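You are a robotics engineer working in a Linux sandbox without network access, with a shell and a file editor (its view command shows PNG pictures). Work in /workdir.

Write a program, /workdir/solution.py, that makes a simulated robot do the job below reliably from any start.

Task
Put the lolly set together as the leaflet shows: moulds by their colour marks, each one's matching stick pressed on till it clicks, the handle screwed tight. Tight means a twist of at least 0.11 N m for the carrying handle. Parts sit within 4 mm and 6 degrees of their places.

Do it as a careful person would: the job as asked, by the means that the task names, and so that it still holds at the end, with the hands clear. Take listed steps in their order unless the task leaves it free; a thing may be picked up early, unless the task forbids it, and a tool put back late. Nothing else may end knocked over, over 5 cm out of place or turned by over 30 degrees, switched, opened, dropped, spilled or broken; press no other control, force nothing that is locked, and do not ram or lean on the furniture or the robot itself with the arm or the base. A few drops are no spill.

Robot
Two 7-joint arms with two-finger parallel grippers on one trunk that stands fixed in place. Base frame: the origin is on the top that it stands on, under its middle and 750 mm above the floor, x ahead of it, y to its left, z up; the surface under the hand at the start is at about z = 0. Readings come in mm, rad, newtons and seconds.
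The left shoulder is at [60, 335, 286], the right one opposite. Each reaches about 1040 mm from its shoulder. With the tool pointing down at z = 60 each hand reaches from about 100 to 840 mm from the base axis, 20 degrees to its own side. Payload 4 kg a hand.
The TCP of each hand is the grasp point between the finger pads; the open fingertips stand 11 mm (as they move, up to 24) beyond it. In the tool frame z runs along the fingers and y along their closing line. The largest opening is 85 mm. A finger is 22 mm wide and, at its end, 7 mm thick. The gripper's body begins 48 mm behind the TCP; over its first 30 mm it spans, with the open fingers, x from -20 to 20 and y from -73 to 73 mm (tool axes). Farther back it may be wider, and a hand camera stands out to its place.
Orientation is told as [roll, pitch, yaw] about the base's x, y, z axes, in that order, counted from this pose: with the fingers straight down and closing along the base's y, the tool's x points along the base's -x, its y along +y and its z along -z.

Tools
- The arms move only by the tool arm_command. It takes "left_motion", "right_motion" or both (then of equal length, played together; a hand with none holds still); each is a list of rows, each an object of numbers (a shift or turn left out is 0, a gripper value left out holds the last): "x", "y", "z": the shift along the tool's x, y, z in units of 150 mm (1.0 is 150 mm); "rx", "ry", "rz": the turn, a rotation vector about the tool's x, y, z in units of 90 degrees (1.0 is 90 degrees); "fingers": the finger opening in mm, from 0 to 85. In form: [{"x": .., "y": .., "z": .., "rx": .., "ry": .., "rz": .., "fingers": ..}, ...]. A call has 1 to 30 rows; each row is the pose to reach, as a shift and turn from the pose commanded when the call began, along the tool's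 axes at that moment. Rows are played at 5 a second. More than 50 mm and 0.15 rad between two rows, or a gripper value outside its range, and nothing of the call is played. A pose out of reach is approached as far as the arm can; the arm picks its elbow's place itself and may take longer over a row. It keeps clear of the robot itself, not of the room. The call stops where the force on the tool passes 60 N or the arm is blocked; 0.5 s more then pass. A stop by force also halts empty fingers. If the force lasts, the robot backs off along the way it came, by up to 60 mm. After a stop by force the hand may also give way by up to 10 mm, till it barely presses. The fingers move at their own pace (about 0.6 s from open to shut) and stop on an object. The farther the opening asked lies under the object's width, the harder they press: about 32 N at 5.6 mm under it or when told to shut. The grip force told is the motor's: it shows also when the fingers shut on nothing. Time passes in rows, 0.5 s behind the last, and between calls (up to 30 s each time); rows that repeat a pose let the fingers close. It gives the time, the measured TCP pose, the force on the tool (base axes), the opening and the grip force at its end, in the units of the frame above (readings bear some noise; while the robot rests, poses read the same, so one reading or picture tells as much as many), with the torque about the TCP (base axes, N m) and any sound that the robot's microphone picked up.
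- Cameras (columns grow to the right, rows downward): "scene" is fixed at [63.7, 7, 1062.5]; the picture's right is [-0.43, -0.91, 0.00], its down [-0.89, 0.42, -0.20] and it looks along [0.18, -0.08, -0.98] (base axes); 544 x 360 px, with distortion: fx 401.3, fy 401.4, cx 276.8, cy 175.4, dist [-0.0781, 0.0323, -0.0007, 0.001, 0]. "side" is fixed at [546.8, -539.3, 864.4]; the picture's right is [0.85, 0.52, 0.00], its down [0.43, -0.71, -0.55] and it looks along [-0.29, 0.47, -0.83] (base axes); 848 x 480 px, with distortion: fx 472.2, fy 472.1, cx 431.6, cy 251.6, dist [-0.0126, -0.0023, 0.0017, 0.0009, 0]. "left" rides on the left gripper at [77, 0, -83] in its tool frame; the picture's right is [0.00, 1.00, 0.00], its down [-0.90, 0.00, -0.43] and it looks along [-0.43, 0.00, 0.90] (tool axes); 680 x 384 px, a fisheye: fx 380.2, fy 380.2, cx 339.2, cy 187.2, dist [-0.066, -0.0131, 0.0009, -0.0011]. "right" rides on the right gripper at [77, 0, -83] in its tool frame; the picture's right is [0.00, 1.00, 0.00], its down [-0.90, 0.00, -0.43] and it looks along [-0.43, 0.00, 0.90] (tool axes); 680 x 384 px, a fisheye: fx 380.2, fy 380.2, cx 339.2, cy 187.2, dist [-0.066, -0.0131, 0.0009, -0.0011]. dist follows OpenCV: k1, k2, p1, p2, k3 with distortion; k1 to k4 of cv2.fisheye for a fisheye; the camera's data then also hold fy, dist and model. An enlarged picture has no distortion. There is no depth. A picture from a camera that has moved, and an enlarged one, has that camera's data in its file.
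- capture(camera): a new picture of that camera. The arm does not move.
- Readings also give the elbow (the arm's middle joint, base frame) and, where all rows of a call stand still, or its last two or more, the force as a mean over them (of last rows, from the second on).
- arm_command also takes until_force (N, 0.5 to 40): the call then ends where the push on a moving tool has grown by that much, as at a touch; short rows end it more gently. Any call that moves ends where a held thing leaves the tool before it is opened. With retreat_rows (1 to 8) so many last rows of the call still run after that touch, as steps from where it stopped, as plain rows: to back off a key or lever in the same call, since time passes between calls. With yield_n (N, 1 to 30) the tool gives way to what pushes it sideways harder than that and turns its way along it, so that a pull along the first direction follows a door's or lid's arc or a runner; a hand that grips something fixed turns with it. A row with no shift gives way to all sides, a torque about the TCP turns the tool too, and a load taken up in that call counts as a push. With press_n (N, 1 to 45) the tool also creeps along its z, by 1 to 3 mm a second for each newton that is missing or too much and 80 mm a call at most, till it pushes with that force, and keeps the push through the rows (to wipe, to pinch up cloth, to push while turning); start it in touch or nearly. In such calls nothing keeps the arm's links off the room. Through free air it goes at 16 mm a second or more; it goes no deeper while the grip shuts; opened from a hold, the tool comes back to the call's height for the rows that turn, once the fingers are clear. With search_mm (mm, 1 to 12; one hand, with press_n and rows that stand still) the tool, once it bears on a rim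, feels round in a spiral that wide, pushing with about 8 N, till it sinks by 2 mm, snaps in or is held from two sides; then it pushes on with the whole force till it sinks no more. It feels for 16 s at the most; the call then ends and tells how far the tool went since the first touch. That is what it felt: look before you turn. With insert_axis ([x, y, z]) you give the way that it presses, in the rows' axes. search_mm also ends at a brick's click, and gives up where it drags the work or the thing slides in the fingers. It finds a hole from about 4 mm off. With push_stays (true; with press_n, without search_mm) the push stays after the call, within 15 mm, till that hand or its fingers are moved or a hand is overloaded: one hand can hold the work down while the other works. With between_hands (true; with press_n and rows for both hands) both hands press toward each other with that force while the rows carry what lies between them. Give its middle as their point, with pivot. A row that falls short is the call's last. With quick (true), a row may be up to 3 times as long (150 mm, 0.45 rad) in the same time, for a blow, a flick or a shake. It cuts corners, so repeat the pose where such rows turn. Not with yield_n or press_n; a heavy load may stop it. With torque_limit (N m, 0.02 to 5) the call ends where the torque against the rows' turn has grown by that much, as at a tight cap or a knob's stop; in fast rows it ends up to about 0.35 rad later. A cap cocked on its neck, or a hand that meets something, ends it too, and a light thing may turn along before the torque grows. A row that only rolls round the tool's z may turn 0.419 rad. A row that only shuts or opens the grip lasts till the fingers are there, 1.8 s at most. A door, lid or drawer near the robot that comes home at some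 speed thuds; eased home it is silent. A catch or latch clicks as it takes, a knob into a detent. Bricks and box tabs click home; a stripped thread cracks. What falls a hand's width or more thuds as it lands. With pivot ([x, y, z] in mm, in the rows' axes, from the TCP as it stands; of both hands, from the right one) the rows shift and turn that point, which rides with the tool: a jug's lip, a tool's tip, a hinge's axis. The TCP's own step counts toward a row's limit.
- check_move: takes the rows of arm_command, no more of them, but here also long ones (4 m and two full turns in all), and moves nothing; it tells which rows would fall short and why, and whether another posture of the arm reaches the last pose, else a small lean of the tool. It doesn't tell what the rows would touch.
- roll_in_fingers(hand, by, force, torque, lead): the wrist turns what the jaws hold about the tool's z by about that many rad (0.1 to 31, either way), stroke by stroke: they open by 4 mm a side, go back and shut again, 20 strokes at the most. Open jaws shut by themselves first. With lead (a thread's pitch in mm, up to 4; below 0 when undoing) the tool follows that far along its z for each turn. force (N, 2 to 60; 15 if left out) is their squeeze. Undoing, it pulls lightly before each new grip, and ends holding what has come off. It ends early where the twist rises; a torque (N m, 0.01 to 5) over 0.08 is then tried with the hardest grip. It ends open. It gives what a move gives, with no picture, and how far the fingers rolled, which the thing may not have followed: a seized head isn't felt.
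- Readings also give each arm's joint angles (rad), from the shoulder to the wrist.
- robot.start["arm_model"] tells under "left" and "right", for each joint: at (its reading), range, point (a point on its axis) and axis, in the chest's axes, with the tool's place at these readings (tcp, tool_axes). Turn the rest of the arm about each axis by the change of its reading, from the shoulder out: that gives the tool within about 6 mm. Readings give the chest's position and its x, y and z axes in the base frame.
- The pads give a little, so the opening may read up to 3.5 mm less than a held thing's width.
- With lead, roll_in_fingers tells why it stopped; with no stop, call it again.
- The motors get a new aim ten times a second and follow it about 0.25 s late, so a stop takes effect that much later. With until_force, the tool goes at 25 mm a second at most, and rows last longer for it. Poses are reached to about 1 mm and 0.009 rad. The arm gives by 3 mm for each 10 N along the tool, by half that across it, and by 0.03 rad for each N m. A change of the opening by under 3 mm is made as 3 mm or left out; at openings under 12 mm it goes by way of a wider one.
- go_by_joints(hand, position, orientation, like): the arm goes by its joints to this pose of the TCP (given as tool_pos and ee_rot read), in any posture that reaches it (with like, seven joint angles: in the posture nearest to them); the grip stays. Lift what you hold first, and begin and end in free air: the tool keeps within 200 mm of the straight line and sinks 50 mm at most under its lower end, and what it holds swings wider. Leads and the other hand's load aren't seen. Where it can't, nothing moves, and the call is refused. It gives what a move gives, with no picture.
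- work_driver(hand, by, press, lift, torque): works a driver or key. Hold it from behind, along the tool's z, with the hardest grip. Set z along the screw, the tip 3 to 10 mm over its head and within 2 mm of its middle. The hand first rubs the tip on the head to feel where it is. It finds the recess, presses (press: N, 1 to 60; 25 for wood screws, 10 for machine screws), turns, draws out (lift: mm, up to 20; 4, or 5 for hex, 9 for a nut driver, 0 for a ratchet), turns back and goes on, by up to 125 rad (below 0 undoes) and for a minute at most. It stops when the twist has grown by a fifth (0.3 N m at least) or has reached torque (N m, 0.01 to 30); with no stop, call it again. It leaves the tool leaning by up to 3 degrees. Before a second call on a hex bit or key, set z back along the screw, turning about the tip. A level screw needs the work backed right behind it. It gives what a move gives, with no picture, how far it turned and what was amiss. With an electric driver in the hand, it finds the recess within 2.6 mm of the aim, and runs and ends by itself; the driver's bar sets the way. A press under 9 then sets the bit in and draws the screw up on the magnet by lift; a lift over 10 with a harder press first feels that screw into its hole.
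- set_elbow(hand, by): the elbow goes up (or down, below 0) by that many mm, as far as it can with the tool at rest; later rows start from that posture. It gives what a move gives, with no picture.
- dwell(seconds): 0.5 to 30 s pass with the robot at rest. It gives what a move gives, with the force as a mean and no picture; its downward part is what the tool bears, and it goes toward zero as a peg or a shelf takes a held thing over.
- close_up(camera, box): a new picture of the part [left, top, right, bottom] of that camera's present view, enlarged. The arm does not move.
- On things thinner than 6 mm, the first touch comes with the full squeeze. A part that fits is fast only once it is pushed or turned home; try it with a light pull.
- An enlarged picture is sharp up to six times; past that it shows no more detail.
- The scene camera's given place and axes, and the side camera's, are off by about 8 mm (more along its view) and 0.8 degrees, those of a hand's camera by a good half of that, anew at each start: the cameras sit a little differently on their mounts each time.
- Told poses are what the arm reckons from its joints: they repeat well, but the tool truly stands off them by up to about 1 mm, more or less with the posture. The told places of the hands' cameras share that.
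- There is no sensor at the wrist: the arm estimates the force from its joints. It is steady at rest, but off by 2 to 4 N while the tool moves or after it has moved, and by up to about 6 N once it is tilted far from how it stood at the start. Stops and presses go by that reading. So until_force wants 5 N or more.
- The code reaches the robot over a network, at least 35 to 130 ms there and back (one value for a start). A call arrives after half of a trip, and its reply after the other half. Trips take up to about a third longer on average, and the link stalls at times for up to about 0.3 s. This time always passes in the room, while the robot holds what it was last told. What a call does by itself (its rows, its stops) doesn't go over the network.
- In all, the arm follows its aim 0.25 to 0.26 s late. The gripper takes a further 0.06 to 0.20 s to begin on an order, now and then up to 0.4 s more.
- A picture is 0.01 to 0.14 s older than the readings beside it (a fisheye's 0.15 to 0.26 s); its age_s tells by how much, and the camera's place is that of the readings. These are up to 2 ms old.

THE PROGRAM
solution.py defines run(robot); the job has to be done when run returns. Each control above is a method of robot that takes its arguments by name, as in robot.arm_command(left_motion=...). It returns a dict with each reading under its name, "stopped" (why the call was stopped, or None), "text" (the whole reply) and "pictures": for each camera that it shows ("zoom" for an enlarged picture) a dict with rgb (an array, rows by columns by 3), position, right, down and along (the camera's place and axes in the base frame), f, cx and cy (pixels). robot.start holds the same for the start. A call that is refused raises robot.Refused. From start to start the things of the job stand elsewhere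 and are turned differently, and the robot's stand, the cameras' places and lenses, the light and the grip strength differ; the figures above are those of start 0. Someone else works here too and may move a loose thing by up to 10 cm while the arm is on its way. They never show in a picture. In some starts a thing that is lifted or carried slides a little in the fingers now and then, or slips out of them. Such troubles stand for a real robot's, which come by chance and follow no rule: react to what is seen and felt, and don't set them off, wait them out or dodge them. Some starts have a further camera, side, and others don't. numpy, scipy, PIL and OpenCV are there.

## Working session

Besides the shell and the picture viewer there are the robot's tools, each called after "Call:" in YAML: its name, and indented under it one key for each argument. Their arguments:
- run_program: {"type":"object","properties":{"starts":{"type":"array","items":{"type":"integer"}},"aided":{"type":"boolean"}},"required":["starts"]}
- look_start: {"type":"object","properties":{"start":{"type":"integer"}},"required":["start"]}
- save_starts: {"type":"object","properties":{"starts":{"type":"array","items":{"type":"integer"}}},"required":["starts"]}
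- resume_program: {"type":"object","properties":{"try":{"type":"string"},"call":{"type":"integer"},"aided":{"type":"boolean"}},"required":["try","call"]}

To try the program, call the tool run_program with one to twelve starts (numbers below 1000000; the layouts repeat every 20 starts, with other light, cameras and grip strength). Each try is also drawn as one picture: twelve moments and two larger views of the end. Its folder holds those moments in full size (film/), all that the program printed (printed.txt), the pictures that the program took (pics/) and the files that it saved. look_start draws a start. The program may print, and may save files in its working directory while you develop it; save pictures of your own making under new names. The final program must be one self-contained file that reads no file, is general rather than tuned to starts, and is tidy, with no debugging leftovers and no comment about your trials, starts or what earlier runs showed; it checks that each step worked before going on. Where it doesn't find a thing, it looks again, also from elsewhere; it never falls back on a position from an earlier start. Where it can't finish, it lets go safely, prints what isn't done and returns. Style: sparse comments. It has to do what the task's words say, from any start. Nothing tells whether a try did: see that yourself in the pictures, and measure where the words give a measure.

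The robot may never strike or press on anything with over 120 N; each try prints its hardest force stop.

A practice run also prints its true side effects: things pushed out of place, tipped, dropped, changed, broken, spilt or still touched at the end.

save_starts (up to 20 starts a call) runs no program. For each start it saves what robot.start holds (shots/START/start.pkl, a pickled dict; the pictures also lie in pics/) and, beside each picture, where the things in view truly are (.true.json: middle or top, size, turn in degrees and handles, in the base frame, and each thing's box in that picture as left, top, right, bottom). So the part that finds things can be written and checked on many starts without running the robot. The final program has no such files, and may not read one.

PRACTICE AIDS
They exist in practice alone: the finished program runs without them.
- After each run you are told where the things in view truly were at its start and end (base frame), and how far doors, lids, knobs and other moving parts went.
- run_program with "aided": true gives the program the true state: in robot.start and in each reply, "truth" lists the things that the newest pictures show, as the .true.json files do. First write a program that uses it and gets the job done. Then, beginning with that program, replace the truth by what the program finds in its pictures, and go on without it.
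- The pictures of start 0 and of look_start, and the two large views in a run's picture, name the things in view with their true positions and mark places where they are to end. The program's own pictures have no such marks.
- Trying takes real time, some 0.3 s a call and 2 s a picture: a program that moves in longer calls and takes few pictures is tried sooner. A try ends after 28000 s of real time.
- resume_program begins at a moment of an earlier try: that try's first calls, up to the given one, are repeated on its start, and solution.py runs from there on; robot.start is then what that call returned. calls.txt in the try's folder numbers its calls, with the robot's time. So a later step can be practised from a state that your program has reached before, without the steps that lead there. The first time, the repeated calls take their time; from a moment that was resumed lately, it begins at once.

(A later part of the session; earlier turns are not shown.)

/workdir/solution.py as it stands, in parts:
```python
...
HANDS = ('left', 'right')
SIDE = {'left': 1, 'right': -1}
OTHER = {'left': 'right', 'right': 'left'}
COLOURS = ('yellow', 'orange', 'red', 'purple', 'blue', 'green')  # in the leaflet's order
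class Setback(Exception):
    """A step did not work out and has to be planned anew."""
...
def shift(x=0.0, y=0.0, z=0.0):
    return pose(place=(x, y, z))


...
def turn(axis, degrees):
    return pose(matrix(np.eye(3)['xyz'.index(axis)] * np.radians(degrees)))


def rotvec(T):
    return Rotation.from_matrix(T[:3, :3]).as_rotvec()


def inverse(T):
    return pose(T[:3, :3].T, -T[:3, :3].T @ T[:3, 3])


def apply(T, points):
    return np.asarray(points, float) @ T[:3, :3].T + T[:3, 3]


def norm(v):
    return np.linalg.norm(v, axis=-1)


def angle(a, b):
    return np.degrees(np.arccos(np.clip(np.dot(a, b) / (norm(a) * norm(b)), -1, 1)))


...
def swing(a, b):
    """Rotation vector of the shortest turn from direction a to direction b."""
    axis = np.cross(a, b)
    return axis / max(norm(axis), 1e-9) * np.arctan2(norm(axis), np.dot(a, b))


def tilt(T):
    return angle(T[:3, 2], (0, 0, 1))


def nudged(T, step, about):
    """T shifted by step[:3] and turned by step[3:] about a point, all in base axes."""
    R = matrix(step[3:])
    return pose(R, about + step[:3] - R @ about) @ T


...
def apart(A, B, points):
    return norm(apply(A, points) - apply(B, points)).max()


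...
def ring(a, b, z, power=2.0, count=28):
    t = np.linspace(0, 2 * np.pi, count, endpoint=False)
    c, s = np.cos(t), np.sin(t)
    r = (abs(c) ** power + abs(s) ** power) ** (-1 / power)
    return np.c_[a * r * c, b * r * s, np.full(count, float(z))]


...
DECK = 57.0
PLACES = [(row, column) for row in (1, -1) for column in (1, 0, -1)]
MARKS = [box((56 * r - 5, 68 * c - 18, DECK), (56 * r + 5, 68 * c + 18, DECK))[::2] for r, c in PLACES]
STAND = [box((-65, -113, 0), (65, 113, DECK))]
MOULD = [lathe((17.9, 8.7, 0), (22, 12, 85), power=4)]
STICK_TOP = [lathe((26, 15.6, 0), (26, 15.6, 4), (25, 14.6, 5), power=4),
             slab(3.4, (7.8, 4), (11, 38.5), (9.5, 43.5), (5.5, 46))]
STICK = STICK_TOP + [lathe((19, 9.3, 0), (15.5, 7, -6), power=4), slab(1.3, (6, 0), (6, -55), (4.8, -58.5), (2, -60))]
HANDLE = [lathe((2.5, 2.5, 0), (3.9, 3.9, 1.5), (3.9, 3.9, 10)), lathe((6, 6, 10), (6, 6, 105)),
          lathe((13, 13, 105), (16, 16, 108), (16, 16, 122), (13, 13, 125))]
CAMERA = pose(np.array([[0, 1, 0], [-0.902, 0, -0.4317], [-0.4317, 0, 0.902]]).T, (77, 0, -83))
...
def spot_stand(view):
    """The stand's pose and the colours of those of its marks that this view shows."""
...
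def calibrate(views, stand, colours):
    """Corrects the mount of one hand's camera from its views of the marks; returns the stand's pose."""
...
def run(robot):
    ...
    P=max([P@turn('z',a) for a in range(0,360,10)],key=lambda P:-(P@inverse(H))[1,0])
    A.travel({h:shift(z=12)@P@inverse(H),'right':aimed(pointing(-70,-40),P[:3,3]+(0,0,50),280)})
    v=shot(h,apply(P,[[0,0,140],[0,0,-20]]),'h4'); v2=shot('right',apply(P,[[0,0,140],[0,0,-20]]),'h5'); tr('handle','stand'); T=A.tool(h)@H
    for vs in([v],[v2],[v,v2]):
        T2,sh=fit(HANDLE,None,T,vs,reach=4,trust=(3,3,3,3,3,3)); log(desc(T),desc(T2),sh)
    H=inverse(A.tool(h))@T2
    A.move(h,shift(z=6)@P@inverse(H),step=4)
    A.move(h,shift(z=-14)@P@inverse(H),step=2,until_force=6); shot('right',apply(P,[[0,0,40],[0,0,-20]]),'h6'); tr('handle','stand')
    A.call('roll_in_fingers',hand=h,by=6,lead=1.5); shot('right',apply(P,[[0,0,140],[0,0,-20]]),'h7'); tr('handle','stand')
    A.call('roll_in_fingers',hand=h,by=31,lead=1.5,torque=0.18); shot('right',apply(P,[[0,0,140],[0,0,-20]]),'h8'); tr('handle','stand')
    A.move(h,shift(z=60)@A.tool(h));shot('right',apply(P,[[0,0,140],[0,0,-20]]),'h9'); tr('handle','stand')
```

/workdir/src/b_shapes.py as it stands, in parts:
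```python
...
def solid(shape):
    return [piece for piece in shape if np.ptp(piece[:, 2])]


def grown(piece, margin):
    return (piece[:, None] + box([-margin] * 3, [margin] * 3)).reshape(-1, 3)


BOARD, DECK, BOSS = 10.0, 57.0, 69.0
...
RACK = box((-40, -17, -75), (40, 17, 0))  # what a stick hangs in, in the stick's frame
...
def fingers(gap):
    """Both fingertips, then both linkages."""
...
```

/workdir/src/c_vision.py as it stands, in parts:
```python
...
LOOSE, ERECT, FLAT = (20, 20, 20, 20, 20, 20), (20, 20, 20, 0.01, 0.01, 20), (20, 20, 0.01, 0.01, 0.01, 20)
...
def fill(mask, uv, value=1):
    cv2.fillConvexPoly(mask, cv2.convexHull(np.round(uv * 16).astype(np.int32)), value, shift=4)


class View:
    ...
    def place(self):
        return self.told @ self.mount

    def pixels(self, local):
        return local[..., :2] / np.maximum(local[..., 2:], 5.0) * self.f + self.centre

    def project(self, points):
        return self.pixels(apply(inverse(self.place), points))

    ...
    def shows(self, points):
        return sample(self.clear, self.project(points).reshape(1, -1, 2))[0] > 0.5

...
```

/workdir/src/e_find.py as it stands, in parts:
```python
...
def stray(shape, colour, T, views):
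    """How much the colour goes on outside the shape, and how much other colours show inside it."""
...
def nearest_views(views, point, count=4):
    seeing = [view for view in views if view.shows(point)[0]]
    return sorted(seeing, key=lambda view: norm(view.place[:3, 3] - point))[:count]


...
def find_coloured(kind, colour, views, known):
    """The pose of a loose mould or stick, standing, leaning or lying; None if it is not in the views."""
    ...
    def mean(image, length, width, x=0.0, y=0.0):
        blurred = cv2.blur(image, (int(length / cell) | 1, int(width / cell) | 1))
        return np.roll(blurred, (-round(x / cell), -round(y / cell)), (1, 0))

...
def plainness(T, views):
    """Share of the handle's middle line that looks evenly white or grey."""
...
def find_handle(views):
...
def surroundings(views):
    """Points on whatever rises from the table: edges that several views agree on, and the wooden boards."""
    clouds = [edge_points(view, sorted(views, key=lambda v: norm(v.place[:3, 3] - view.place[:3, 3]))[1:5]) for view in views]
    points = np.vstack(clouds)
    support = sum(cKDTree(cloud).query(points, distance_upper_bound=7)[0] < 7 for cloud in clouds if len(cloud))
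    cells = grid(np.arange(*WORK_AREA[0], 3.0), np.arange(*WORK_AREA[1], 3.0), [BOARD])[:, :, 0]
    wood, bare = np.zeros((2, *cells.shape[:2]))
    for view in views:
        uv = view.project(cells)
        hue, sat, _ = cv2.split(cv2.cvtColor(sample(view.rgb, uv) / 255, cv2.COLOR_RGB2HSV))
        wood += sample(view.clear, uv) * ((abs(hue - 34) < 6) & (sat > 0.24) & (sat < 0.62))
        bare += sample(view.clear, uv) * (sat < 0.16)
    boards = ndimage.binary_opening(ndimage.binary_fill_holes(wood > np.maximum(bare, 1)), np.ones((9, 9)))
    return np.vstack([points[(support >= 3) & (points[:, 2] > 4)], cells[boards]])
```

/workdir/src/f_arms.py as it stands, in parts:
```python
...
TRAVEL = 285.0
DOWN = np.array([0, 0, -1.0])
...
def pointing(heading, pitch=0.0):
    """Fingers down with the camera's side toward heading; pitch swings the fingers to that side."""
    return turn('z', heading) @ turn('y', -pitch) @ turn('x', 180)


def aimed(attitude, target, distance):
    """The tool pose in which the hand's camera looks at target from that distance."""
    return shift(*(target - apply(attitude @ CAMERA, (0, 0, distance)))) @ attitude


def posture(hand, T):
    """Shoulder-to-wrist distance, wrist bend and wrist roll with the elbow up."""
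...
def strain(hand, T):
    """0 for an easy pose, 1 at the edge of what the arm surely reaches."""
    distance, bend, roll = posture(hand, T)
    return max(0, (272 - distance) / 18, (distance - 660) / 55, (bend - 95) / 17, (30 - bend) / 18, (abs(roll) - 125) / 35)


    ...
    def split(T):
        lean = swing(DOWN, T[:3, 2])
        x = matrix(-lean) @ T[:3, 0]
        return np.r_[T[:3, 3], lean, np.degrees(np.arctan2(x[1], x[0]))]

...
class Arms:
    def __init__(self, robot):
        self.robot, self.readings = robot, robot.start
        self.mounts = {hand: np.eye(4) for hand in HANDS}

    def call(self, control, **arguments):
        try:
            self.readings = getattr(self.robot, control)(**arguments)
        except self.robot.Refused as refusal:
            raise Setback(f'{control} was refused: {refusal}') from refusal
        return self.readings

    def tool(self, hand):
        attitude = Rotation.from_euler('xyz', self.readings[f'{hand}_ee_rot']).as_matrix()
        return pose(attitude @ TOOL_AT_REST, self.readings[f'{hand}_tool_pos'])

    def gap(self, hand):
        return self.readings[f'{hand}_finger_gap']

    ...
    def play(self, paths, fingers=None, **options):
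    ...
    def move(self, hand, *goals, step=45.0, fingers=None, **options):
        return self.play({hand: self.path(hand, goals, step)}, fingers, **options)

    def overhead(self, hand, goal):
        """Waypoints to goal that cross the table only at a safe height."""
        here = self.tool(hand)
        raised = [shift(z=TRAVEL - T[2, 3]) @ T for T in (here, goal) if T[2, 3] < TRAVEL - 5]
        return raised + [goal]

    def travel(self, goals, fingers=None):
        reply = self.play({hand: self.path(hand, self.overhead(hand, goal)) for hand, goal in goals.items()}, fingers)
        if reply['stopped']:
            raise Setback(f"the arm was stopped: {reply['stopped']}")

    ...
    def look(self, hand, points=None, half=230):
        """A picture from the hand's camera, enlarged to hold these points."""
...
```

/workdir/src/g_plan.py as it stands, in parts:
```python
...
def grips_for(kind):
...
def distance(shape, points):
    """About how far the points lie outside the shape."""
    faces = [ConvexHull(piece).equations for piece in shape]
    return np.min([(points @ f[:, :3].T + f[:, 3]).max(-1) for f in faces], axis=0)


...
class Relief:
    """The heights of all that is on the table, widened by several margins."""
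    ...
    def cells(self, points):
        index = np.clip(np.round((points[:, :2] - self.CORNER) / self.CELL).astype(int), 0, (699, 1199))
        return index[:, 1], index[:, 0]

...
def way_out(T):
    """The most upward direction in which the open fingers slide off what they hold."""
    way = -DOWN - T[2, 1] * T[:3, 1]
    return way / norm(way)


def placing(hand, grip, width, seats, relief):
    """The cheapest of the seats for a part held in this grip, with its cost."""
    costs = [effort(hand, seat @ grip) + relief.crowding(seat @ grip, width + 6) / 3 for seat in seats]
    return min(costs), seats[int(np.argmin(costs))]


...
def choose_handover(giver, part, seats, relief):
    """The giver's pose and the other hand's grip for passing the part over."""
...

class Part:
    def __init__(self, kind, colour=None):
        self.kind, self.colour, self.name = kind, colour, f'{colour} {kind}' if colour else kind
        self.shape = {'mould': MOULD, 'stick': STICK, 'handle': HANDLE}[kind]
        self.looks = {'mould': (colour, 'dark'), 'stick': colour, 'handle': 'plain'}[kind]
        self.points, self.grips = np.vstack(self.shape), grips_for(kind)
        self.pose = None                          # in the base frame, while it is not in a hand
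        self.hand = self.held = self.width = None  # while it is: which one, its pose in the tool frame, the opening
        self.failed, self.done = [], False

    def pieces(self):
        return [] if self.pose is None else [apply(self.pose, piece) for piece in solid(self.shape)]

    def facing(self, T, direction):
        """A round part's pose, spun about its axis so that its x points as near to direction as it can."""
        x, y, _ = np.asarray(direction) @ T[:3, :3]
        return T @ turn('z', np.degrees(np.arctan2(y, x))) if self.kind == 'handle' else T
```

```bash
cd /workdir; cat > src/h_job.py <<'E'
# ---------------------------------------------------------------- the job

SEAT_HEIGHT = {'mould': 8.0, 'stick': 93.0, 'handle': 59.5}
THREAD_START, PITCH, TIGHT = 65.5, 2.0, 0.17
REST = {hand: shift(380, 400 * SIDE[hand], 330) @ pointing(0) for hand in HANDS}


def camera_at(place, heading, pitch):
    attitude = pointing(heading, pitch)
    return shift(*(place - apply(attitude, CAMERA[:3, 3]))) @ attitude


class Job:
    def __init__(self, robot):
        self.arms = Arms(robot)
        self.parts = [Part(kind, colour) for kind in ('mould', 'stick') for colour in COLOURS] + [Part('handle')]
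        self.stand = self.colours = None
        self.clutter, self.racks = np.zeros((0, 3)), []

    # ---- what is where

    def pieces(self, but=None):
        return [piece for part in self.parts if part is not but for piece in part.pieces()]

    def furniture(self):
        return self.racks + [apply(self.stand, piece) for piece in STAND]

    def relief(self, but):
        return Relief(self.clutter, self.furniture() + self.pieces(but))

    def seats(self, part):
        if part.kind == 'handle':
            return [self.stand @ shift(z=SEAT_HEIGHT['handle']) @ turn('z', yaw) for yaw in range(0, 360, 30)]
        row, column = PLACES[self.colours.index(part.colour)]
        return [self.stand @ shift(32 * row, 68 * column, SEAT_HEIGHT[part.kind]) @ turn('z', yaw) for yaw in (90, -90)]

    def seat_near(self, part, T):
        return max(self.seats(part), key=lambda seat: seat[:3, 0] @ T[:3, 0])

    def reach(self, hand, goal, fingers=None):
        """Takes one hand to goal, with the other one out of its way."""
        other = OTHER[hand]
        rest = shift(y=SIDE[other] * np.clip(SIDE[other] * goal[1, 3] - 60, 0, 330)) @ REST[other]
        if SIDE[other] * (rest[1, 3] - self.arms.tool(other)[1, 3]) > 25 or self.arms.tool(other)[2, 3] < TRAVEL:
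            self.arms.travel({other: rest})
        self.arms.travel({hand: goal}, fingers)

    def sweep(self, offset):
        """Pictures of the whole table from both hands."""
        views = []
        stops = [(380 - 50 * (-1) ** k, 220 - 110 * k, 530, 12) for k in range(5)] + [(410, 130 * k, 510, 40) for k in (-1.5, -0.5, 0.5, 1.5)]
        for x, y, z, pitch in stops:
            self.arms.travel({hand: camera_at(np.array([x, y + 280 * SIDE[hand], z]) + offset, 0, pitch) for hand in HANDS}, 85)
            views += [self.arms.look(hand) for hand in HANDS]
        return views

    def circle(self, hand, target, spread, size):
        """Pictures of one place from three sides."""
        views, outward = [], np.degrees(np.arctan2(target[1] - 331 * SIDE[hand], target[0] - 60))
        for heading, pitch, far in ((-spread, 0, 330), (0, 20, 370), (spread, 0, 330)):
            poses = [aimed(pointing(outward + heading + more, pitch + lean), target, far + farther)
                     for more, lean, farther in product((0, 25, -25), (0, 12, -12, 24), (0, 60, 120))]
            self.reach(hand, min(poses, key=lambda T: strain(hand, T) + max(0, TRAVEL - T[2, 3]) / 10), 85)
            views.append(self.arms.look(hand, target + ring(size, size, 0)))
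        return views

    def move_stand(self, T):
        for part in self.parts:
            if part.done:
                part.pose = T @ inverse(self.stand) @ part.pose
        self.stand = T

    def set_up(self):
        for offset in ((0, 0, 0), (30, 50, 30), (-20, -50, 60)):
            views = self.sweep(offset)
            stand, colours = max(map(spot_stand, views), key=lambda found: len(found[1]))
            if len(set(colours.values())) < len(COLOURS):
                continue
            self.colours = [colours[k] for k in range(len(MARKS))]
            try:
                for hand in HANDS:
                    close = self.circle(hand, apply(stand, (0, 0, DECK)), 110, 110)
                    far = [view for view in views if view.mount is close[0].mount and view.shows(apply(stand, np.vstack(MARKS))).all()]
                    self.stand = calibrate(close + far, stand, self.colours)
            except Setback:
                continue
            return self.take_stock(views)
        raise Setback('the stand was not found')

    def search(self, part, views):
        if part.kind == 'handle':
            T = find_handle(views)
        else:
            known = [piece for other in self.parts if other is not part and other.colour == part.colour for piece in other.pieces()]
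            T = find_coloured(part.kind, part.colour, views, known + [apply(self.stand, MARKS[self.colours.index(part.colour)])])
        part.rest_at(T)

    def take_stock(self, views):
        for part in self.parts[::-1]:
            if not part.done:
                self.search(part, [view for view in views if view.place[0, 2] < 0])
        self.racks = self.racks or [apply(part.pose, RACK) for part in self.parts if part.kind == 'stick' and part.stands()]
        edges, boards = surroundings(views)
        edges = edges[distance(self.furniture() + self.pieces(), edges) > 7]
        self.clutter = np.vstack([edges - (0, 0, 2), boards])

    def track_stand(self, views):
        """Follows the stand by its marks; False if they are not about where they were."""
        views = [view.without(self.pieces() + self.in_hands()) for view in views]
        spotted = [spot_stand(view)[0] for view in views]
        for guess in [self.stand] + [T for T in spotted if T is not None]:
            T = fit(MARKS, self.colours, guess, views, reach=8, trust=FLAT)[0]
            T, share = fit(MARKS, self.colours, T, views, reach=2, trust=FLAT)
            if share > 0.6 and sum(view.shows(apply(T, np.vstack(MARKS))).sum() for view in views) >= 4:
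                self.move_stand(T)
                return True
        return False

    def refind_stand(self, hand):
        for heading, pitch in ((0, 15), (-90, 15), (-160, 10)):
            self.reach(hand, aimed(pointing(heading * SIDE[hand], pitch), apply(self.stand, (0, 0, DECK)), 430))
            if self.track_stand([self.arms.look(hand)]):
                return
        raise Setback('the stand is not to be seen')

    def refind(self, part):
        hand = 'left' if part.last_seen[1] > 0 else 'right'
        views = self.circle(hand, np.r_[part.last_seen[:2], 40], 70, 170)
        self.track_stand(views)
        self.search(part, views)
        if part.pose is None:
            views = self.sweep(np.array([15, 25, 10]) * (len(part.failed) % 3 - 1))
            self.track_stand(nearest_views(views, self.stand[:3, 3]))
            self.take_stock(views)
        if part.pose is None:
            raise Setback(f'the {part.name} was not found')

    def in_hands(self):
        return [apply(self.arms.tool(part.hand) @ part.held, piece) for part in self.parts if part.hand for piece in solid(part.shape)]

    # ---- picking up

    def look_at(self, hand, part):
        """Corrects a loose part's pose from close by; returns how far off it was."""
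        shape = STICK_TOP if part.kind == 'stick' and part.stands() else part.shape
        trust = (15, 15, 3, 0.01, 0.01, 20) if part.stands() else (15, 15, 2, 5, 5, 20)
        views = [self.arms.look(hand, apply(part.pose, np.vstack(shape)))]
        T = fit(shape, part.looks, part.pose, views, reach=4 if part.kind == 'handle' else 7, trust=trust)[0]
        T, share = fit(shape, part.looks, T, views, reach=2, trust=trust)
        share = share * plainness(T, views) if part.kind == 'handle' else share - stray(shape, part.colour, T, views)
        off = apart(T, part.pose, part.points)
        part.rest_at(T if share > 0.45 else None)
        if part.pose is None:
            raise Setback(f'the {part.name} is no longer where it was')
        return off

    def take(self, hand, part, T, width):
        """Shuts the fingers on the part at pose T."""
        self.arms.grip(hand, 0)
        if not max(3, width - 6) < self.arms.gap(hand) < width + 5:
            raise Setback(f'the fingers did not get hold of the {part.name}')
        part.hold(hand, inverse(self.arms.tool(hand)) @ T, self.arms.gap(hand))

    def pick(self, part):
        for _ in range(3):
            cost, hand, grip, opening = choose_grip(part, part.pose, self.seats(part), self.relief(part))
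            if cost > 22:
                raise Setback(f'there is no room to grip the {part.name}')
            goal = part.pose @ grip.pose
            self.reach(hand, shift(*(60 * way_out(goal))) @ goal, opening)
            if self.look_at(hand, part) < 9:
                break
        part.failed.append((hand, grip.pose))
        goal = part.pose @ grip.pose
        out = way_out(goal)
        self.arms.move(hand, shift(*(42 * out)) @ goal)
        if self.arms.feel(hand, goal, 7):
            if norm(self.arms.tool(hand)[:3, 3] - goal[:3, 3]) > 6:
                raise Setback(f'the hand met something on its way to the {part.name}')
            self.arms.move(hand, shift(*(2 * out)) @ self.arms.tool(hand))
        self.take(hand, part, part.pose, grip.width)
        self.arms.move(hand, shift(*(25 * out)) @ goal, shift(*(25 * out - 50 * DOWN)) @ goal, step=12)

    def check_hold(self, part):
        if self.arms.gap(part.hand) < max(2.5, part.width / 3):
            part.lose(self.arms.tool(part.hand)[:3, 3])
            raise Setback(f'the {part.name} slipped out of the fingers')

    def look_in_hand(self, part):
        """Finds out how the part sits in the fingers by now."""
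        self.check_hold(part)
        tool = self.arms.tool(part.hand)
        views = [self.arms.look(part.hand, np.vstack([apply(tool @ part.held, part.points), tool[:3, 3]]))]
        pad, best = np.array([0, 0, 12.0]), (0.35, None)
        for deeper, pitch in product((0, 7, -7), (0, 12, -12, 25, -25)):
            T = tool @ nudged(part.held, np.r_[0, 0, deeper, 0, np.radians(pitch), 0], pad)
            for reach in (5, 2):
                T, share = fit(part.shape, part.looks, T, views, reach, (5, 0.7, 5, 1.5, 6, 1.5), tool[:3, :3], apply(inverse(part.held), pad))
            best = max(best, (share - 0.002 * (abs(deeper) + abs(pitch)), T), key=lambda b: b[0])
            if best[0] > 0.8:
                break
        if best[1] is not None:
            part.held = part.facing(inverse(tool) @ best[1], part.held[:3, 0])
        return views[0]

    def hand_over(self, part):
        giver, taker = part.hand, OTHER[part.hand]
        seats, relief = self.seats(part), self.relief(part)
        self.reach(giver, choose_handover(giver, part, seats, relief)[0])
        self.look_in_hand(part)
        offer, grip = choose_handover(giver, part, seats, relief)
        goal = offer @ part.held @ grip.pose
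        self.arms.move(giver, offer)
        self.arms.travel({taker: goal @ shift(z=-150)}, grip.width + 20)
        self.arms.move(taker, goal @ shift(z=-45), step=25)
        self.check_hold(part)
        tool = self.arms.tool(giver)
        T = tool @ part.held
        view = self.arms.look(taker, apply(T, part.points))
        view = view.without([apply(tool, piece) for piece in fingers(part.width)])
        for reach in (5, 2):
            T, share = fit(part.shape, part.looks, T, [view], reach, (2, 2, 2, 2, 2, 2))
        goal = (T if share > 0.5 else tool @ part.held) @ grip.pose
        self.arms.move(taker, goal @ shift(z=-35))
        try:
            if self.arms.feel(taker, goal, 7) and norm(self.arms.tool(taker)[:3, 3] - goal[:3, 3]) > 5:
                raise Setback(f'the other hand met something on its way to the {part.name}')
            self.take(taker, part, goal @ inverse(grip.pose), grip.width)
        finally:
            free = OTHER[part.hand]
            self.arms.grip(free, min(85, max(self.arms.gap(free), 20) + 14))
            self.arms.move(free, self.arms.tool(free) @ shift(z=-70), step=20)
            self.arms.move(free, shift(y=90 * SIDE[free]) @ self.arms.tool(free), REST[free])

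    # ---- putting in

    def line_up(self, part, height):
        """Brings the part over its seat with its lower end at that height, and looks; returns the seat."""
        hand = part.hand
        for _ in range(4):
            seat = placing(hand, inverse(part.held), part.width, self.seats(part), self.relief(part))[1]
            over = shift(z=height - apply(seat, part.points)[:, 2].min())
            goal = over @ seat @ inverse(part.held)
            if norm((goal - self.arms.tool(hand))[:2, 3]) < 25 and apart(goal, self.arms.tool(hand), np.eye(3) * 100) < 100:
                self.arms.move(hand, goal, step=20)
            else:
                self.reach(hand, goal)
            self.look_in_hand(part)
            if not self.track_stand([self.arms.look(hand)]):
                self.refind_stand(hand)
                continue
            seat = self.seat_near(part, seat)
            if apart(over @ seat, self.arms.tool(hand) @ part.held, part.points) < 12:
                self.arms.move(hand, over @ seat @ inverse(part.held))
                return seat
        raise Setback(f'the {part.name} could not be lined up with its place')

    def height(self, part):
        """How far the held part is above its seat."""
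        return (self.arms.tool(part.hand) @ part.held)[2, 3] - SEAT_HEIGHT[part.kind]

    def let_go(self, part):
        hand, tool = part.hand, self.arms.tool(part.hand)
        self.arms.grip(hand, part.width + (9 if part.kind == 'mould' else 16))
        part.rest_at(tool @ part.held)
        self.arms.move(hand, shift(z=60) @ tool, step=15)

    def sits(self, part, views):
        """Whether the pictures show the part in its seat."""
        seat = self.seats(part)[0]
        shape, looks = {'mould': (MOULD[1:], 'dark'), 'stick': (STICK_TOP, part.colour), 'handle': (HANDLE[2:], 'plain')}[part.kind]
        T, share = fit(shape, looks, seat, views, 3, (3, 3, 1.5, 2, 2, 4))
        return share > 0.45 and apart(T, seat, np.vstack(shape)) < 4

    def put_mould(self, part):
        seat = self.line_up(part, 108)
        self.arms.feel(part.hand, shift(z=-4) @ seat @ inverse(part.held), 8)
        self.check_hold(part)
        if self.height(part) > 4:
            raise Setback(f'the {part.name} did not go down into its place')

    def put_stick(self, part):
        seat = self.line_up(part, 152)
        self.arms.sounds()
        for force in (8, 16, 28):
            self.arms.feel(part.hand, shift(z=-2 - 0.35 * force) @ seat @ inverse(part.held), force)
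            self.check_hold(part)
            if any(sound in self.arms.sounds() for sound in ('snap',)):
                return
            if self.height(part) > 8:
                break
        raise Setback(f'the {part.name} did not click')

    def put_handle(self, part):
        hand = part.hand
        self.line_up(part, 152)
        seat = self.line_up(part, BOSS + 10)
        self.arms.feel(hand, seat @ inverse(part.held), 6)
        self.check_hold(part)
        for _ in range(3):
            reply = self.arms.call('roll_in_fingers', hand=hand, by=31, lead=PITCH, torque=TIGHT)
            if 'torque asked for' in (reply['stopped'] or ''):
                return
        raise Setback('the handle did not get tight')

    def install(self, part):
        if not part.hand:
            if part.pose is None:
                self.refind(part)
            self.pick(part)
        for _ in range(3):
            if part.fit_to_place() and placing(part.hand, inverse(part.held), part.width, self.seats(part), self.relief(part))[0] < 9:
                break
            self.hand_over(part)
        hand = part.hand
        {'mould': self.put_mould, 'stick': self.put_stick, 'handle': self.put_handle}[part.kind](part)
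        self.let_go(part)
        views = [self.arms.look(hand)]
        self.track_stand(views)
        if not self.sits(part, views):
            part.rest_at(None)
            raise Setback(f'the {part.name} is not seen in its place')
        part.pose, part.done = self.seats(part)[0], True

    def back_off(self):
        for hand in HANDS:
            tool = self.arms.tool(hand)
            if not any(part.hand == hand for part in self.parts) and self.arms.gap(hand) < 70:
                self.arms.grip(hand, self.arms.gap(hand) + 8)
            if tool[2, 3] < TRAVEL - 20:
                self.arms.move(hand, shift(z=TRAVEL - tool[2, 3]) @ tool, step=20)

    def work(self):
        self.set_up()
        for part in self.parts:
            for _ in range(4):
                try:
                    self.install(part)
                    break
                except Setback as setback:
                    print(setback)
                    self.back_off()
            if part.hand:
                return


def run(robot):
    job = Job(robot)
    job.work()
    job.back_off()
    job.arms.travel(REST)
    left = [part.name for part in job.parts if not part.done]
    print('Not done: ' + ', '.join(left) if left else 'The lolly set is put together.')
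E
python - <<'E'
p='/workdir/src/g_plan.py'; s=open(p).read()
a=s.index("class Part:")
s=s[:a]+'''class Part:
    def __init__(self, kind, colour=None):
        self.kind, self.colour, self.name = kind, colour, f'{colour} {kind}' if colour else kind
        self.shape = {'mould': MOULD, 'stick': STICK, 'handle': HANDLE}[kind]
        self.looks = {'mould': (colour, 'dark'), 'stick': colour, 'handle': 'plain'}[kind]
        self.points, self.grips = np.vstack(self.shape), grips_for(kind)
        self.pose = None                           # in the base frame, while it is not in a hand
        self.hand = self.held = self.width = None  # while it is: which one, its pose in the tool frame, the opening
        self.last_seen, self.failed, self.done = None, [], False

    def pieces(self):
        return [] if self.pose is None else [apply(self.pose, piece) for piece in solid(self.shape)]

    def stands(self):
        return self.pose is not None and tilt(self.pose) < 1

    def facing(self, T, direction):
        """A round part's pose, spun about its axis so that its x points as near to direction as it can."""
        x, y, _ = np.asarray(direction) @ T[:3, :3]
        return T @ turn('z', np.degrees(np.arctan2(y, x))) if self.kind == 'handle' else T

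    def rest_at(self, T):
        self.hand = self.pose = None
        if T is not None:
            self.pose = shift(z=max(0, -apply(T, self.points)[:, 2].min())) @ self.facing(T, -DOWN)
            self.last_seen = apply(T, self.points).mean(0)

    def lose(self, where):
        self.hand, self.pose, self.last_seen = None, None, where

    def hold(self, hand, held, width):
        """The shutting fingers square the part up and centre it between them."""
        pad = np.array([0, 0, 15.0])
        side = max((held[:3, k] * way for k in (0, 1) for way in (1, -1)), key=lambda axis: axis[1])
        held = nudged(held, np.r_[0, 0, 0, swing(side, (0, 1, 0))], pad)
        self.hand, self.held, self.width, self.pose = hand, shift(y=-held[1, 3]) @ held, width, None

    def fit_to_place(self):
        pitch, along = angle(self.held[:3, 2], DOWN), apply(inverse(self.held), (0, 0, 15))[2]
        if self.kind == 'stick':
            return pitch < 60 and along > 0 and self.width < 11
        return pitch < 60 and along > 64 if self.kind == 'mould' else pitch < 12 and along > 105


'''
open(p,'w').write(s)
p='/workdir/src/f_arms.py'; s=open(p).read()
s=s.replace('''        self.robot, self.readings = robot, robot.start
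''','''        self.robot, self.readings, self.heard = robot, robot.start, ''
''')
s=s.replace('''refusal}') from refusal
        return self.readings
''','''refusal}') from refusal
        self.heard += ''.join(line for line in self.readings['text'].splitlines() if 'heard' in line)
        return self.readings

    def sounds(self):
        """What was heard since this was last asked."""
        heard, self.heard = self.heard, ''
        return heard
''')
s=s.replace('''    def overhead(''','''    def feel(self, hand, goal, force):
        """Goes straight to goal, slowly at the end; True if a touch ended it."""
        way = self.tool(hand)[:3, 3] - goal[:3, 3]
        left = [d for d in np.r_[0:14:2, 16:300:12] if d < norm(way)][::-1]
        return bool(self.play({hand: [shift(*(way * d / norm(way))) @ goal for d in left] + [goal]}, until_force=force)['stopped'])

    def overhead(''')
open(p,'w').write(s)
p='/workdir/src/c_vision.py'; s=open(p).read()
s=s.replace('''    def pixels(self''','''    def without(self, pieces):
        """This view with the given pieces blanked out."""
        view = copy(self)
        view.clear = self.clear.copy()
        for piece in pieces:
            fill(view.clear, self.project(grown(piece, 1)), 0)
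        return view

    def pixels(self''')
open(p,'w').write(s)
p='/workdir/src/e_find.py'; s=open(p).read()
s=s.replace("return np.vstack([points[(support >= 3) & (points[:, 2] > 4)], cells[boards]])","return points[(support >= 3) & (points[:, 2] > BOARD + 6)], cells[boards]")
s=s.replace("sorted(views, key=lambda v: norm(v.place[:3, 3] - view.place[:3, 3]))[1:5]","sorted(views, key=lambda v: apart(v.place, view.place, [(0, 0, -600), (0, 0, 600)]))[1:5]")
open(p,'w').write(s)
E
cat > dev_tail.py <<'E'

# ======== dev only
import pickle,time,traceback,builtins,os,sys
_log=open('log.txt','w',buffering=1)
def log(*a): _log.write(' '.join(map(str,a))+'\n')
def print(*a): log('PRINT',*a); builtins.print(*a)
np.set_printoptions(suppress=True,precision=1,linewidth=200)
def desc(T):
    return 'None' if T is None else '%s yaw %.1f tilt %.1f'%(T[:3,3].round(1),np.degrees(np.arctan2(T[1,0],T[0,0])),tilt(T))
_skip=('tool_pos','ee_rot','contact_force','ft_torque','finger_gap','grip_force','joint angles','elbow','chest','time:','joints allow','mean force','stopped')
class Rec:
    def __init__(s,r): s._r=r; s.start=r.start; s.Refused=r.Refused; s.n=0; s.last=r.start; s.f=open('rec.pkl','wb'); pickle.dump(r.start,s.f); s.truth=None
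    def __getattr__(s,name):
        def f(**kw):
            s.n+=1
            try: r=getattr(s._r,name)(**kw)
            except s.Refused as e:
                log('#%d'%s.n,name,'REFUSED',e); pickle.dump((name,kw,str(e)),s.f); s.f.flush(); raise
            q=dict(r); q['pictures']={c:{k:v for k,v in p.items() if k!='rgb'} for c,p in r['pictures'].items()}
            pickle.dump((name,kw,q),s.f); s.f.flush()
            if name=='close_up':
                log('#%d'%s.n,'pic',kw['camera'][0]); s.truth=r.get('truth')
            elif name=='check_move': log('#%d'%s.n,r['text'])
            else:
                s.last=r
                hs=[h for h in HANDS if h+'_motion' in kw or kw.get('hand')==h] or HANDS
                log('#%d'%s.n,'t%.0f'%r['time'],' '.join('%s=%s'%(k[:5],len(v) if k.endswith('motion') else v) for k,v in kw.items()),*['%s F%s g%s/%.0f'%(r[h+'_tool_pos'],np.round(r[h+'_contact_force']).astype(int).tolist(),r[h+'_finger_gap'],r[h+'_grip_force']) for h in hs],'STOP '+str(r['stopped']).split('; the commanded')[0].replace('the force on the tool changed by as much as was asked','touch') if r['stopped'] else '','|'.join(l for l in r['text'].split('\n') if not any(k in l for k in _skip)))
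            return r
        return f
_R=[None]; _J=[None]; _F=[0]
def _true(name):
    for t in _R[0].truth or []:
        if all(w in t['name'] for w in name.split()): return 'TRUE %s yaw %s tilt %s'%(t['centre'],t['yaw'],t['tilt'])
    return ''
def _where(j,p):
    T=j.arms.tool(p.hand)@p.held if p.hand else p.pose
    return 'None' if T is None else desc(T@shift(z={'mould':42.5,'stick':-7,'handle':62.5}[p.kind]))
_fit=fit
def fit(*a,**k):
    r=_fit(*a,**k); _F[0]=r[1]; return r
_sf=open('state.pkl','wb')
def _wrap(name):
    f=getattr(Job,name)
    def g(j,*a,**k):
        p=next((x for x in a if isinstance(x,Part)),None); t=time.process_time(); before=p.held if p is not None and p.hand else None
        if name=='install': log('==',p.name)
        pickle.dump((_R[0].n,name,p and p.name,j.arms.mounts,j.stand,j.colours,j.racks,j.clutter if name=='pick' else None,[{k:v for k,v in vars(q).items() if k not in('grips','shape','points')} for q in j.parts]),_sf); _sf.flush()
        r='EXC'
        try:
            r=f(j,*a,**k); return r
        finally:
            if name not in('install','pick'):
                d=''
                if name=='look_in_hand' and p.hand: D=shift(z=-12)@p.held@inverse(before)@shift(z=12); d='d%s r%s'%(D[:3,3],np.degrees(rotvec(D)))
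                log('  ',name,p.name if p and name=='search' else '',(round(float(r),1) if isinstance(r,float) else r) if isinstance(r,(bool,float,str,np.bool_)) else '','q%.2f'%_F[0],_where(j,p) if p else desc(j.stand),d,_true(p.name if p else 'stand') if name!='search' else '','cpu%.0f'%(time.process_time()-t) if time.process_time()-t>2 else '')
    setattr(Job,name,g)
for _n in('install','pick','search','take_stock','track_stand','look_at','look_in_hand','sits'): _wrap(_n)
_cg=choose_grip
def choose_grip(part,T,*a):
    r=_cg(part,T,*a)
    if T is part.pose: log('   grip',*(['%.1f %s w%.0f+%.0f lean%.0f z%.0f final%d'%(r[0],r[1],r[2].width,r[3]-r[2].width,angle((T@r[2].pose)[:3,2],DOWN),apply(r[2].pose,(0,0,15))[2],r[2].final)] if r[1] else ['none']))
    return r
_run=run
def run(robot):
    _R[0]=Rec(robot)
    try: _run(_R[0])
    except Exception: log(traceback.format_exc()); raise
    finally: log('cpu',time.process_time())
E
cat > mk.sh <<'E'
#!/bin/sh
cd /workdir; cat src/*.py > solution.py; [ "$1" = final ] || cat dev_tail.py $@ >> solution.py; python -m py_compile solution.py && wc -l solution.py
E
chmod +x mk.sh; ./mk.sh; git add -A >/dev/null; git commit -qm "first whole job"; python - <<'E'
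from dev import *
stops = [(380 - 50 * (-1) ** k, 220 - 110 * k, 530, 12) for k in range(5)] + [(410, 130 * k, 510, 40) for k in (-1.5, -0.5, 0.5, 1.5)]
for x,y,z,p in stops:
    print([(np.round(posture(h,T)),round(strain(h,T),1),T[:3,3].round()) for h in HANDS for T in [camera_at(np.array([x,y+280*SIDE[h],z]),0,p)]])
E
```

```text
1354 solution.py
[(array([503.,  89., -48.]), 0, array([272., 500., 433.])), (array([546.,  90., -61.]), 0, array([272., -60., 433.]))]
[(array([517.,  84., -13.]), 0, array([372., 390., 433.])), (array([538.,  85., -33.]), 0, array([ 372., -170.,  433.]))]
[(array([476.,  89.,  19.]), 0, array([272., 280., 433.])), (array([476.,  89., -19.]), 0, array([ 272., -280.,  433.]))]
[(array([538.,  85.,  33.]), 0, array([372., 170., 433.])), (array([517.,  84.,  13.]), 0, array([ 372., -390.,  433.]))]
[(array([546.,  90.,  61.]), 0, array([272.,  60., 433.])), (array([503.,  89.,  48.]), 0, array([ 272., -500.,  433.]))]
[(array([451.,  60.,  75.]), 0, array([404.,  85., 397.])), (array([404.,  54.,  59.]), 0, array([ 404., -475.,  397.]))]
[(array([395.,  51.,  52.]), 0, array([404., 215., 397.])), (array([378.,  43.,   8.]), 0, array([ 404., -345.,  397.]))]
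[(array([378.,  43.,  -8.]), 0, array([404., 345., 397.])), (array([395.,  51., -52.]), 0, array([ 404., -215.,  397.]))]
[(array([404.,  54., -59.]), 0, array([404., 475., 397.])), (array([451.,  60., -75.]), 0, array([404., -85., 397.]))]bash: git: command not found
bash: git: command not found
```

```bash
cd /workdir; rm -f .gitignore; mkdir -p bak; cp -r src bak/v1
```

```text
(no output)
```

Call:
run_program:
  starts: [0]
  aided: true

```text
start 0: the program ran to its end; ended at 365 s after 179 calls; force stops 0; side effects: lolly stick yellow is still touched; picture: runs/008_start0/film.png
truly, at the start (base frame, mm): lolly stand middle [295.0, -62.0, 35.0], turned -90.0 degrees; red lolly mould middle [316.0, -367.0, 53.0], turned -89.0 degrees; orange lolly mould middle [395.0, -423.0, 53.0], turned -33.0 degrees; yellow lolly mould middle [385.0, 278.0, 53.0], turned -163.0 degrees; green lolly mould middle [374.0, 150.0, 53.0], turned 96.0 degrees; blue lolly mould middle [299.0, -210.0, 37.0], turned 1.0 degrees; purple lolly mould middle [321.0, 255.0, 53.0], turned -89.0 degrees; red lolly stick middle [229.0, 181.0, 75.0], turned -89.0 degrees; orange lolly stick middle [228.0, 253.0, 75.0], turned -89.0 degrees; yellow lolly stick middle [223.0, -369.0, 75.0], turned -89.0 degrees; green lolly stick middle [224.0, -441.0, 75.0], turned -89.0 degrees; blue lolly stick middle [227.0, 325.0, 75.0], turned -89.0 degrees; purple lolly stick middle [222.0, -297.0, 75.0], turned -89.0 degrees; carrying handle middle [428.0, -192.0, 15.0], turned 91.0 degrees; lid middle [550.0, 240.0, 201.0], turned -78.0 degrees; almond drink carton middle [550.0, 240.0, 102.0], turned -78.0 degrees
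truly, at the end (base frame, mm): lolly stand middle [295.0, -62.0, 35.0], turned -90.0 degrees; red lolly mould middle [328.0, 6.0, 51.0], turned 89.0 degrees; orange lolly mould middle [327.0, -61.0, 51.0], turned 90.0 degrees; yellow lolly mould middle [329.0, -114.0, 84.0], turned 90.0 degrees; green lolly mould middle [263.0, 7.0, 51.0], turned 90.0 degrees; blue lolly mould middle [262.0, -63.0, 51.0], turned -91.0 degrees; purple lolly mould middle [263.0, -129.0, 51.0], turned -91.0 degrees; red lolly stick middle [229.0, 181.0, 75.0], turned -89.0 degrees; orange lolly stick middle [228.0, 253.0, 75.0], turned -89.0 degrees; yellow lolly stick middle [396.0, -400.0, 293.0], turned 0.0 degrees; green lolly stick middle [224.0, -441.0, 75.0], turned -89.0 degrees; blue lolly stick middle [227.0, 325.0, 75.0], turned -89.0 degrees; purple lolly stick middle [222.0, -297.0, 75.0], turned -89.0 degrees; carrying handle middle [428.0, -191.0, 15.0], turned 91.0 degrees; lid middle [550.0, 240.0, 201.0], turned -78.0 degrees; lid middle [600.0, 380.0, 109.0], turned -82.0 degrees
the yellow stick did not click
the yellow stick did not click
the yellow stick did not click
the yellow stick did not click
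Not done: yellow stick, orange stick, red stick, purple stick, blue stick, green stick, handle
```

```bash
cd /workdir; grep -n '==' runs/008_start0/log.txt | head -20; awk '/== yellow mould/,/== orange mould/' runs/008_start0/log.txt | cut -c1-200; grep -E '^   (look|sits|grip|take)' runs/008_start0/log.txt | cut -c1-200 | head -32; tail -1 runs/008_start0/log.txt; ls runs/008_start0/pics | sed -n '50,62p'
```

```text
58:== yellow mould
81:== orange mould
103:== red mould
126:== purple mould
149:== blue mould
173:== green mould
196:== yellow stick
217:== yellow stick
228:== yellow stick
240:== yellow stick
== yellow mould
   grip 0.7 left w23+26 lean0 z76 final1
#44 t89 right=22 [377.6, -401.3, 329.7] F[1, 3, 1] g85.0/0  
#45 t91 left_=7 [386.6, 276.5, 158.6] F[0, 2, 0] g49.3/0  
#46 pic l
   look_at  4.2 q0.97 [387.7 277.8  53.5] yaw 17.0 tilt 0.0  TRUE [385.0, 278.0, 53.0] yaw -163.0 tilt 0 
#47 t92 left_=2 [387.5, 278.1, 143.4] F[0, 1, -1] g49.3/0  
#48 t95 left_=11 until=7 [388.5, 277.5, 102.3] F[0, 0, 0] g49.3/0  
#49 t96 left_=2 [388.5, 277.6, 102.3] F[0, 0, 0] g23.4/32  
#50 t99 left_=9 [387.1, 277.7, 176.8] F[-1, 0, -2] g23.4/32  
#51 t100 right=3 [380.3, -471.3, 329.8] F[0, 2, 2] g85.0/0  
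#52 t105 left_=20 [327.5, -130.5, 199.5] F[0, 2, -1] g23.4/32  
#53 pic l
   look_in_hand   q0.94 [ 328.7 -128.8  149.5] yaw -90.6 tilt 1.0 d[-1.1 -0.5  1.2] r[0.8 0.1 0.5] TRUE [328.0, -128.0, 150.0] yaw 90.0 tilt 1 
#54 pic l
   track_stand  True q0.96 [296.5 -62.5  -0. ] yaw -0.3 tilt 0.0  TRUE [295.0, -62.0, 35.0] yaw -90.0 tilt 0 
#55 t106 left_=2 [327.9, -132.8, 200.4] F[0, 1, -2] g23.4/32  
#56 t112 left_=16 until=8 [327.9, -132.2, 100.4] F[0, 1, 1] g23.4/32 STOP stopped in row 16 (left hand): touch 
#57 t113 left_=2 [327.9, -132.2, 100.3] F[0, 1, 1] g32.9/0  
#58 t115 left_=6 [327.8, -132.1, 161.3] F[0, 1, -2] g32.9/0  
#59 pic l
   track_stand  True q0.98 [296.  -62.1  -0. ] yaw -0.3 tilt 0.0  TRUE [295.0, -62.0, 35.0] yaw -90.0 tilt 0 
   sits  True q1.00 [ 328.3 -130.3   50.4] yaw -90.2 tilt 0.2  TRUE [327.0, -129.0, 51.0] yaw 90.0 tilt 0 
== orange mould
   take_stock   q0.12 [296.2 -62.    0. ] yaw -0.3 tilt 0.0  TRUE [295.0, -62.0, 35.0] yaw -90.0 tilt 0 cpu84
   grip 0.7 left w23+26 lean0 z76 final1
   look_at  4.2 q0.97 [387.7 277.8  53.5] yaw 17.0 tilt 0.0  TRUE [385.0, 278.0, 53.0] yaw -163.0 tilt 0 
   look_in_hand   q0.94 [ 328.7 -128.8  149.5] yaw -90.6 tilt 1.0 d[-1.1 -0.5  1.2] r[0.8 0.1 0.5] TRUE [328.0, -128.0, 150.0] yaw 90.0 tilt 1 
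   sits  True q1.00 [ 328.3 -130.3   50.4] yaw -90.2 tilt 0.2  TRUE [327.0, -129.0, 51.0] yaw 90.0 tilt 0 
   grip 0.1 right w23+26 lean0 z76 final1
   look_at  3.2 q0.95 [ 394.8 -423.    53.2] yaw 147.7 tilt 0.0  TRUE [395.0, -423.0, 53.0] yaw -33.0 tilt 0 
   look_in_hand   q0.38 [330.6 -62.5 151.3] yaw -90.1 tilt 0.2 d[-0.4  0.8  0.8] r[-0.4 -0.  -0.3] TRUE [330.0, -62.0, 151.0] yaw 90.0 tilt 0 
   sits  True q1.00 [327.3 -61.6  50.5] yaw -90.5 tilt 0.1  TRUE [326.0, -61.0, 51.0] yaw 89.0 tilt 0 
   grip 0.4 right w23+26 lean10 z76 final1
   look_at  4.8 q0.90 [ 316.3 -367.1   53.2] yaw 90.9 tilt 0.0  TRUE [316.0, -367.0, 53.0] yaw -89.0 tilt 0 
   look_in_hand   q0.81 [328.6   5.7 149.8] yaw -90.0 tilt 0.5 d[-0.4  0.6  1.4] r[-0.6  0.1  0. ] TRUE [328.0, 7.0, 150.0] yaw 90.0 tilt 0 
   sits  True q1.00 [329.    5.   49.9] yaw -90.5 tilt 0.1  TRUE [328.0, 6.0, 51.0] yaw 89.0 tilt 0 
   grip 0.9 left w23+26 lean10 z76 final1
   look_at  5.4 q0.86 [321.8 254.   52.8] yaw 90.9 tilt 0.0  TRUE [321.0, 255.0, 53.0] yaw -89.0 tilt 0 
   look_in_hand   q0.95 [ 264.  -130.2  149.3] yaw 90.0 tilt 0.0 d[-0.6 -0.5  1.2] r[-0.  -0.2 -0.3] TRUE [263.0, -129.0, 150.0] yaw -90.0 tilt 0 
   sits  True q1.00 [ 263.8 -130.1   50. ] yaw 89.5 tilt 0.2  TRUE [263.0, -129.0, 51.0] yaw -91.0 tilt 0 
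   grip 3.4 right w43+26 lean4 z78 final1
   look_at  1.0 q0.95 [ 299.8 -209.5   37.4] yaw -179.0 tilt 43.4  TRUE [299.0, -210.0, 37.0] yaw 1.0 tilt 43 
   look_in_hand   q1.00 [264.2 -61.8 150.2] yaw 89.4 tilt 1.6 d[ 0.3  0.1 -0. ] r[-0.4 -1.6  0.3] TRUE [263.0, -62.0, 150.0] yaw -91.0 tilt 1 
   sits  True q0.95 [264.4 -62.2  50.7] yaw 89.9 tilt 0.3  TRUE [262.0, -63.0, 51.0] yaw -91.0 tilt 0 
   grip 0.1 left w23+26 lean0 z76 final1
   look_at  2.2 q0.89 [374.8 148.8  53.1] yaw 95.9 tilt 0.0  TRUE [374.0, 150.0, 53.0] yaw 96.0 tilt 0 
   look_in_hand   q0.93 [264.8   5.7 150.2] yaw 90.1 tilt 0.6 d[-0.2 -0.6  0.4] r[-0.6 -0.  -0.3] TRUE [264.0, 7.0, 150.0] yaw 90.0 tilt 1 
   sits  True q1.00 [264.6   5.5  50.8] yaw 90.2 tilt 0.3  TRUE [263.0, 7.0, 51.0] yaw 90.0 tilt 0 
   grip 1.8 right w7+26 lean30 z20 final1
   look_at  2.2 q0.86 [ 223.2 -367.9   75.2] yaw 91.0 tilt 0.0  TRUE [223.0, -369.0, 75.0] yaw -89.0 tilt 0 
   look_in_hand   q0.84 [ 328.4 -131.4  205.4] yaw -90.4 tilt 0.3 d[ 0.6  0.6 -0.7] r[-0.1 -0.3  0.1] TRUE [328.0, -131.0, 205.0] yaw 90.0 tilt 0 
   look_in_hand   q0.47 [ 328.4 -130.5  200.1] yaw -90.5 tilt 7.9 d[-1.3 -0.   5.7] r[0.2 7.9 0.2] TRUE [327.0, -131.0, 204.0] yaw 90.0 tilt 0 
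   look_in_hand   q0.36 [ 328.8 -131.4  207. ] yaw 89.7 tilt 3.4 d[ 1.1 -1.1 -3.4] r[ 0.2 -3.5 -0. ] TRUE [328.0, -131.0, 208.0] yaw -90.0 tilt 7 
   look_in_hand   q0.37 [ 327.8 -129.8  204.5] yaw -90.5 tilt 0.1 d[ 0. -0. -0.] r[0. 0. 0.] TRUE [328.0, -130.0, 206.0] yaw 90.0 tilt 4 
cpu 97.84174183
042_zoom.png
046_zoom.json
046_zoom.png
048_zoom.json
048_zoom.png
051_zoom.json
051_zoom.png
055_zoom.json
055_zoom.png
064_zoom.json
064_zoom.png
065_zoom.json
065_zoom.png
```

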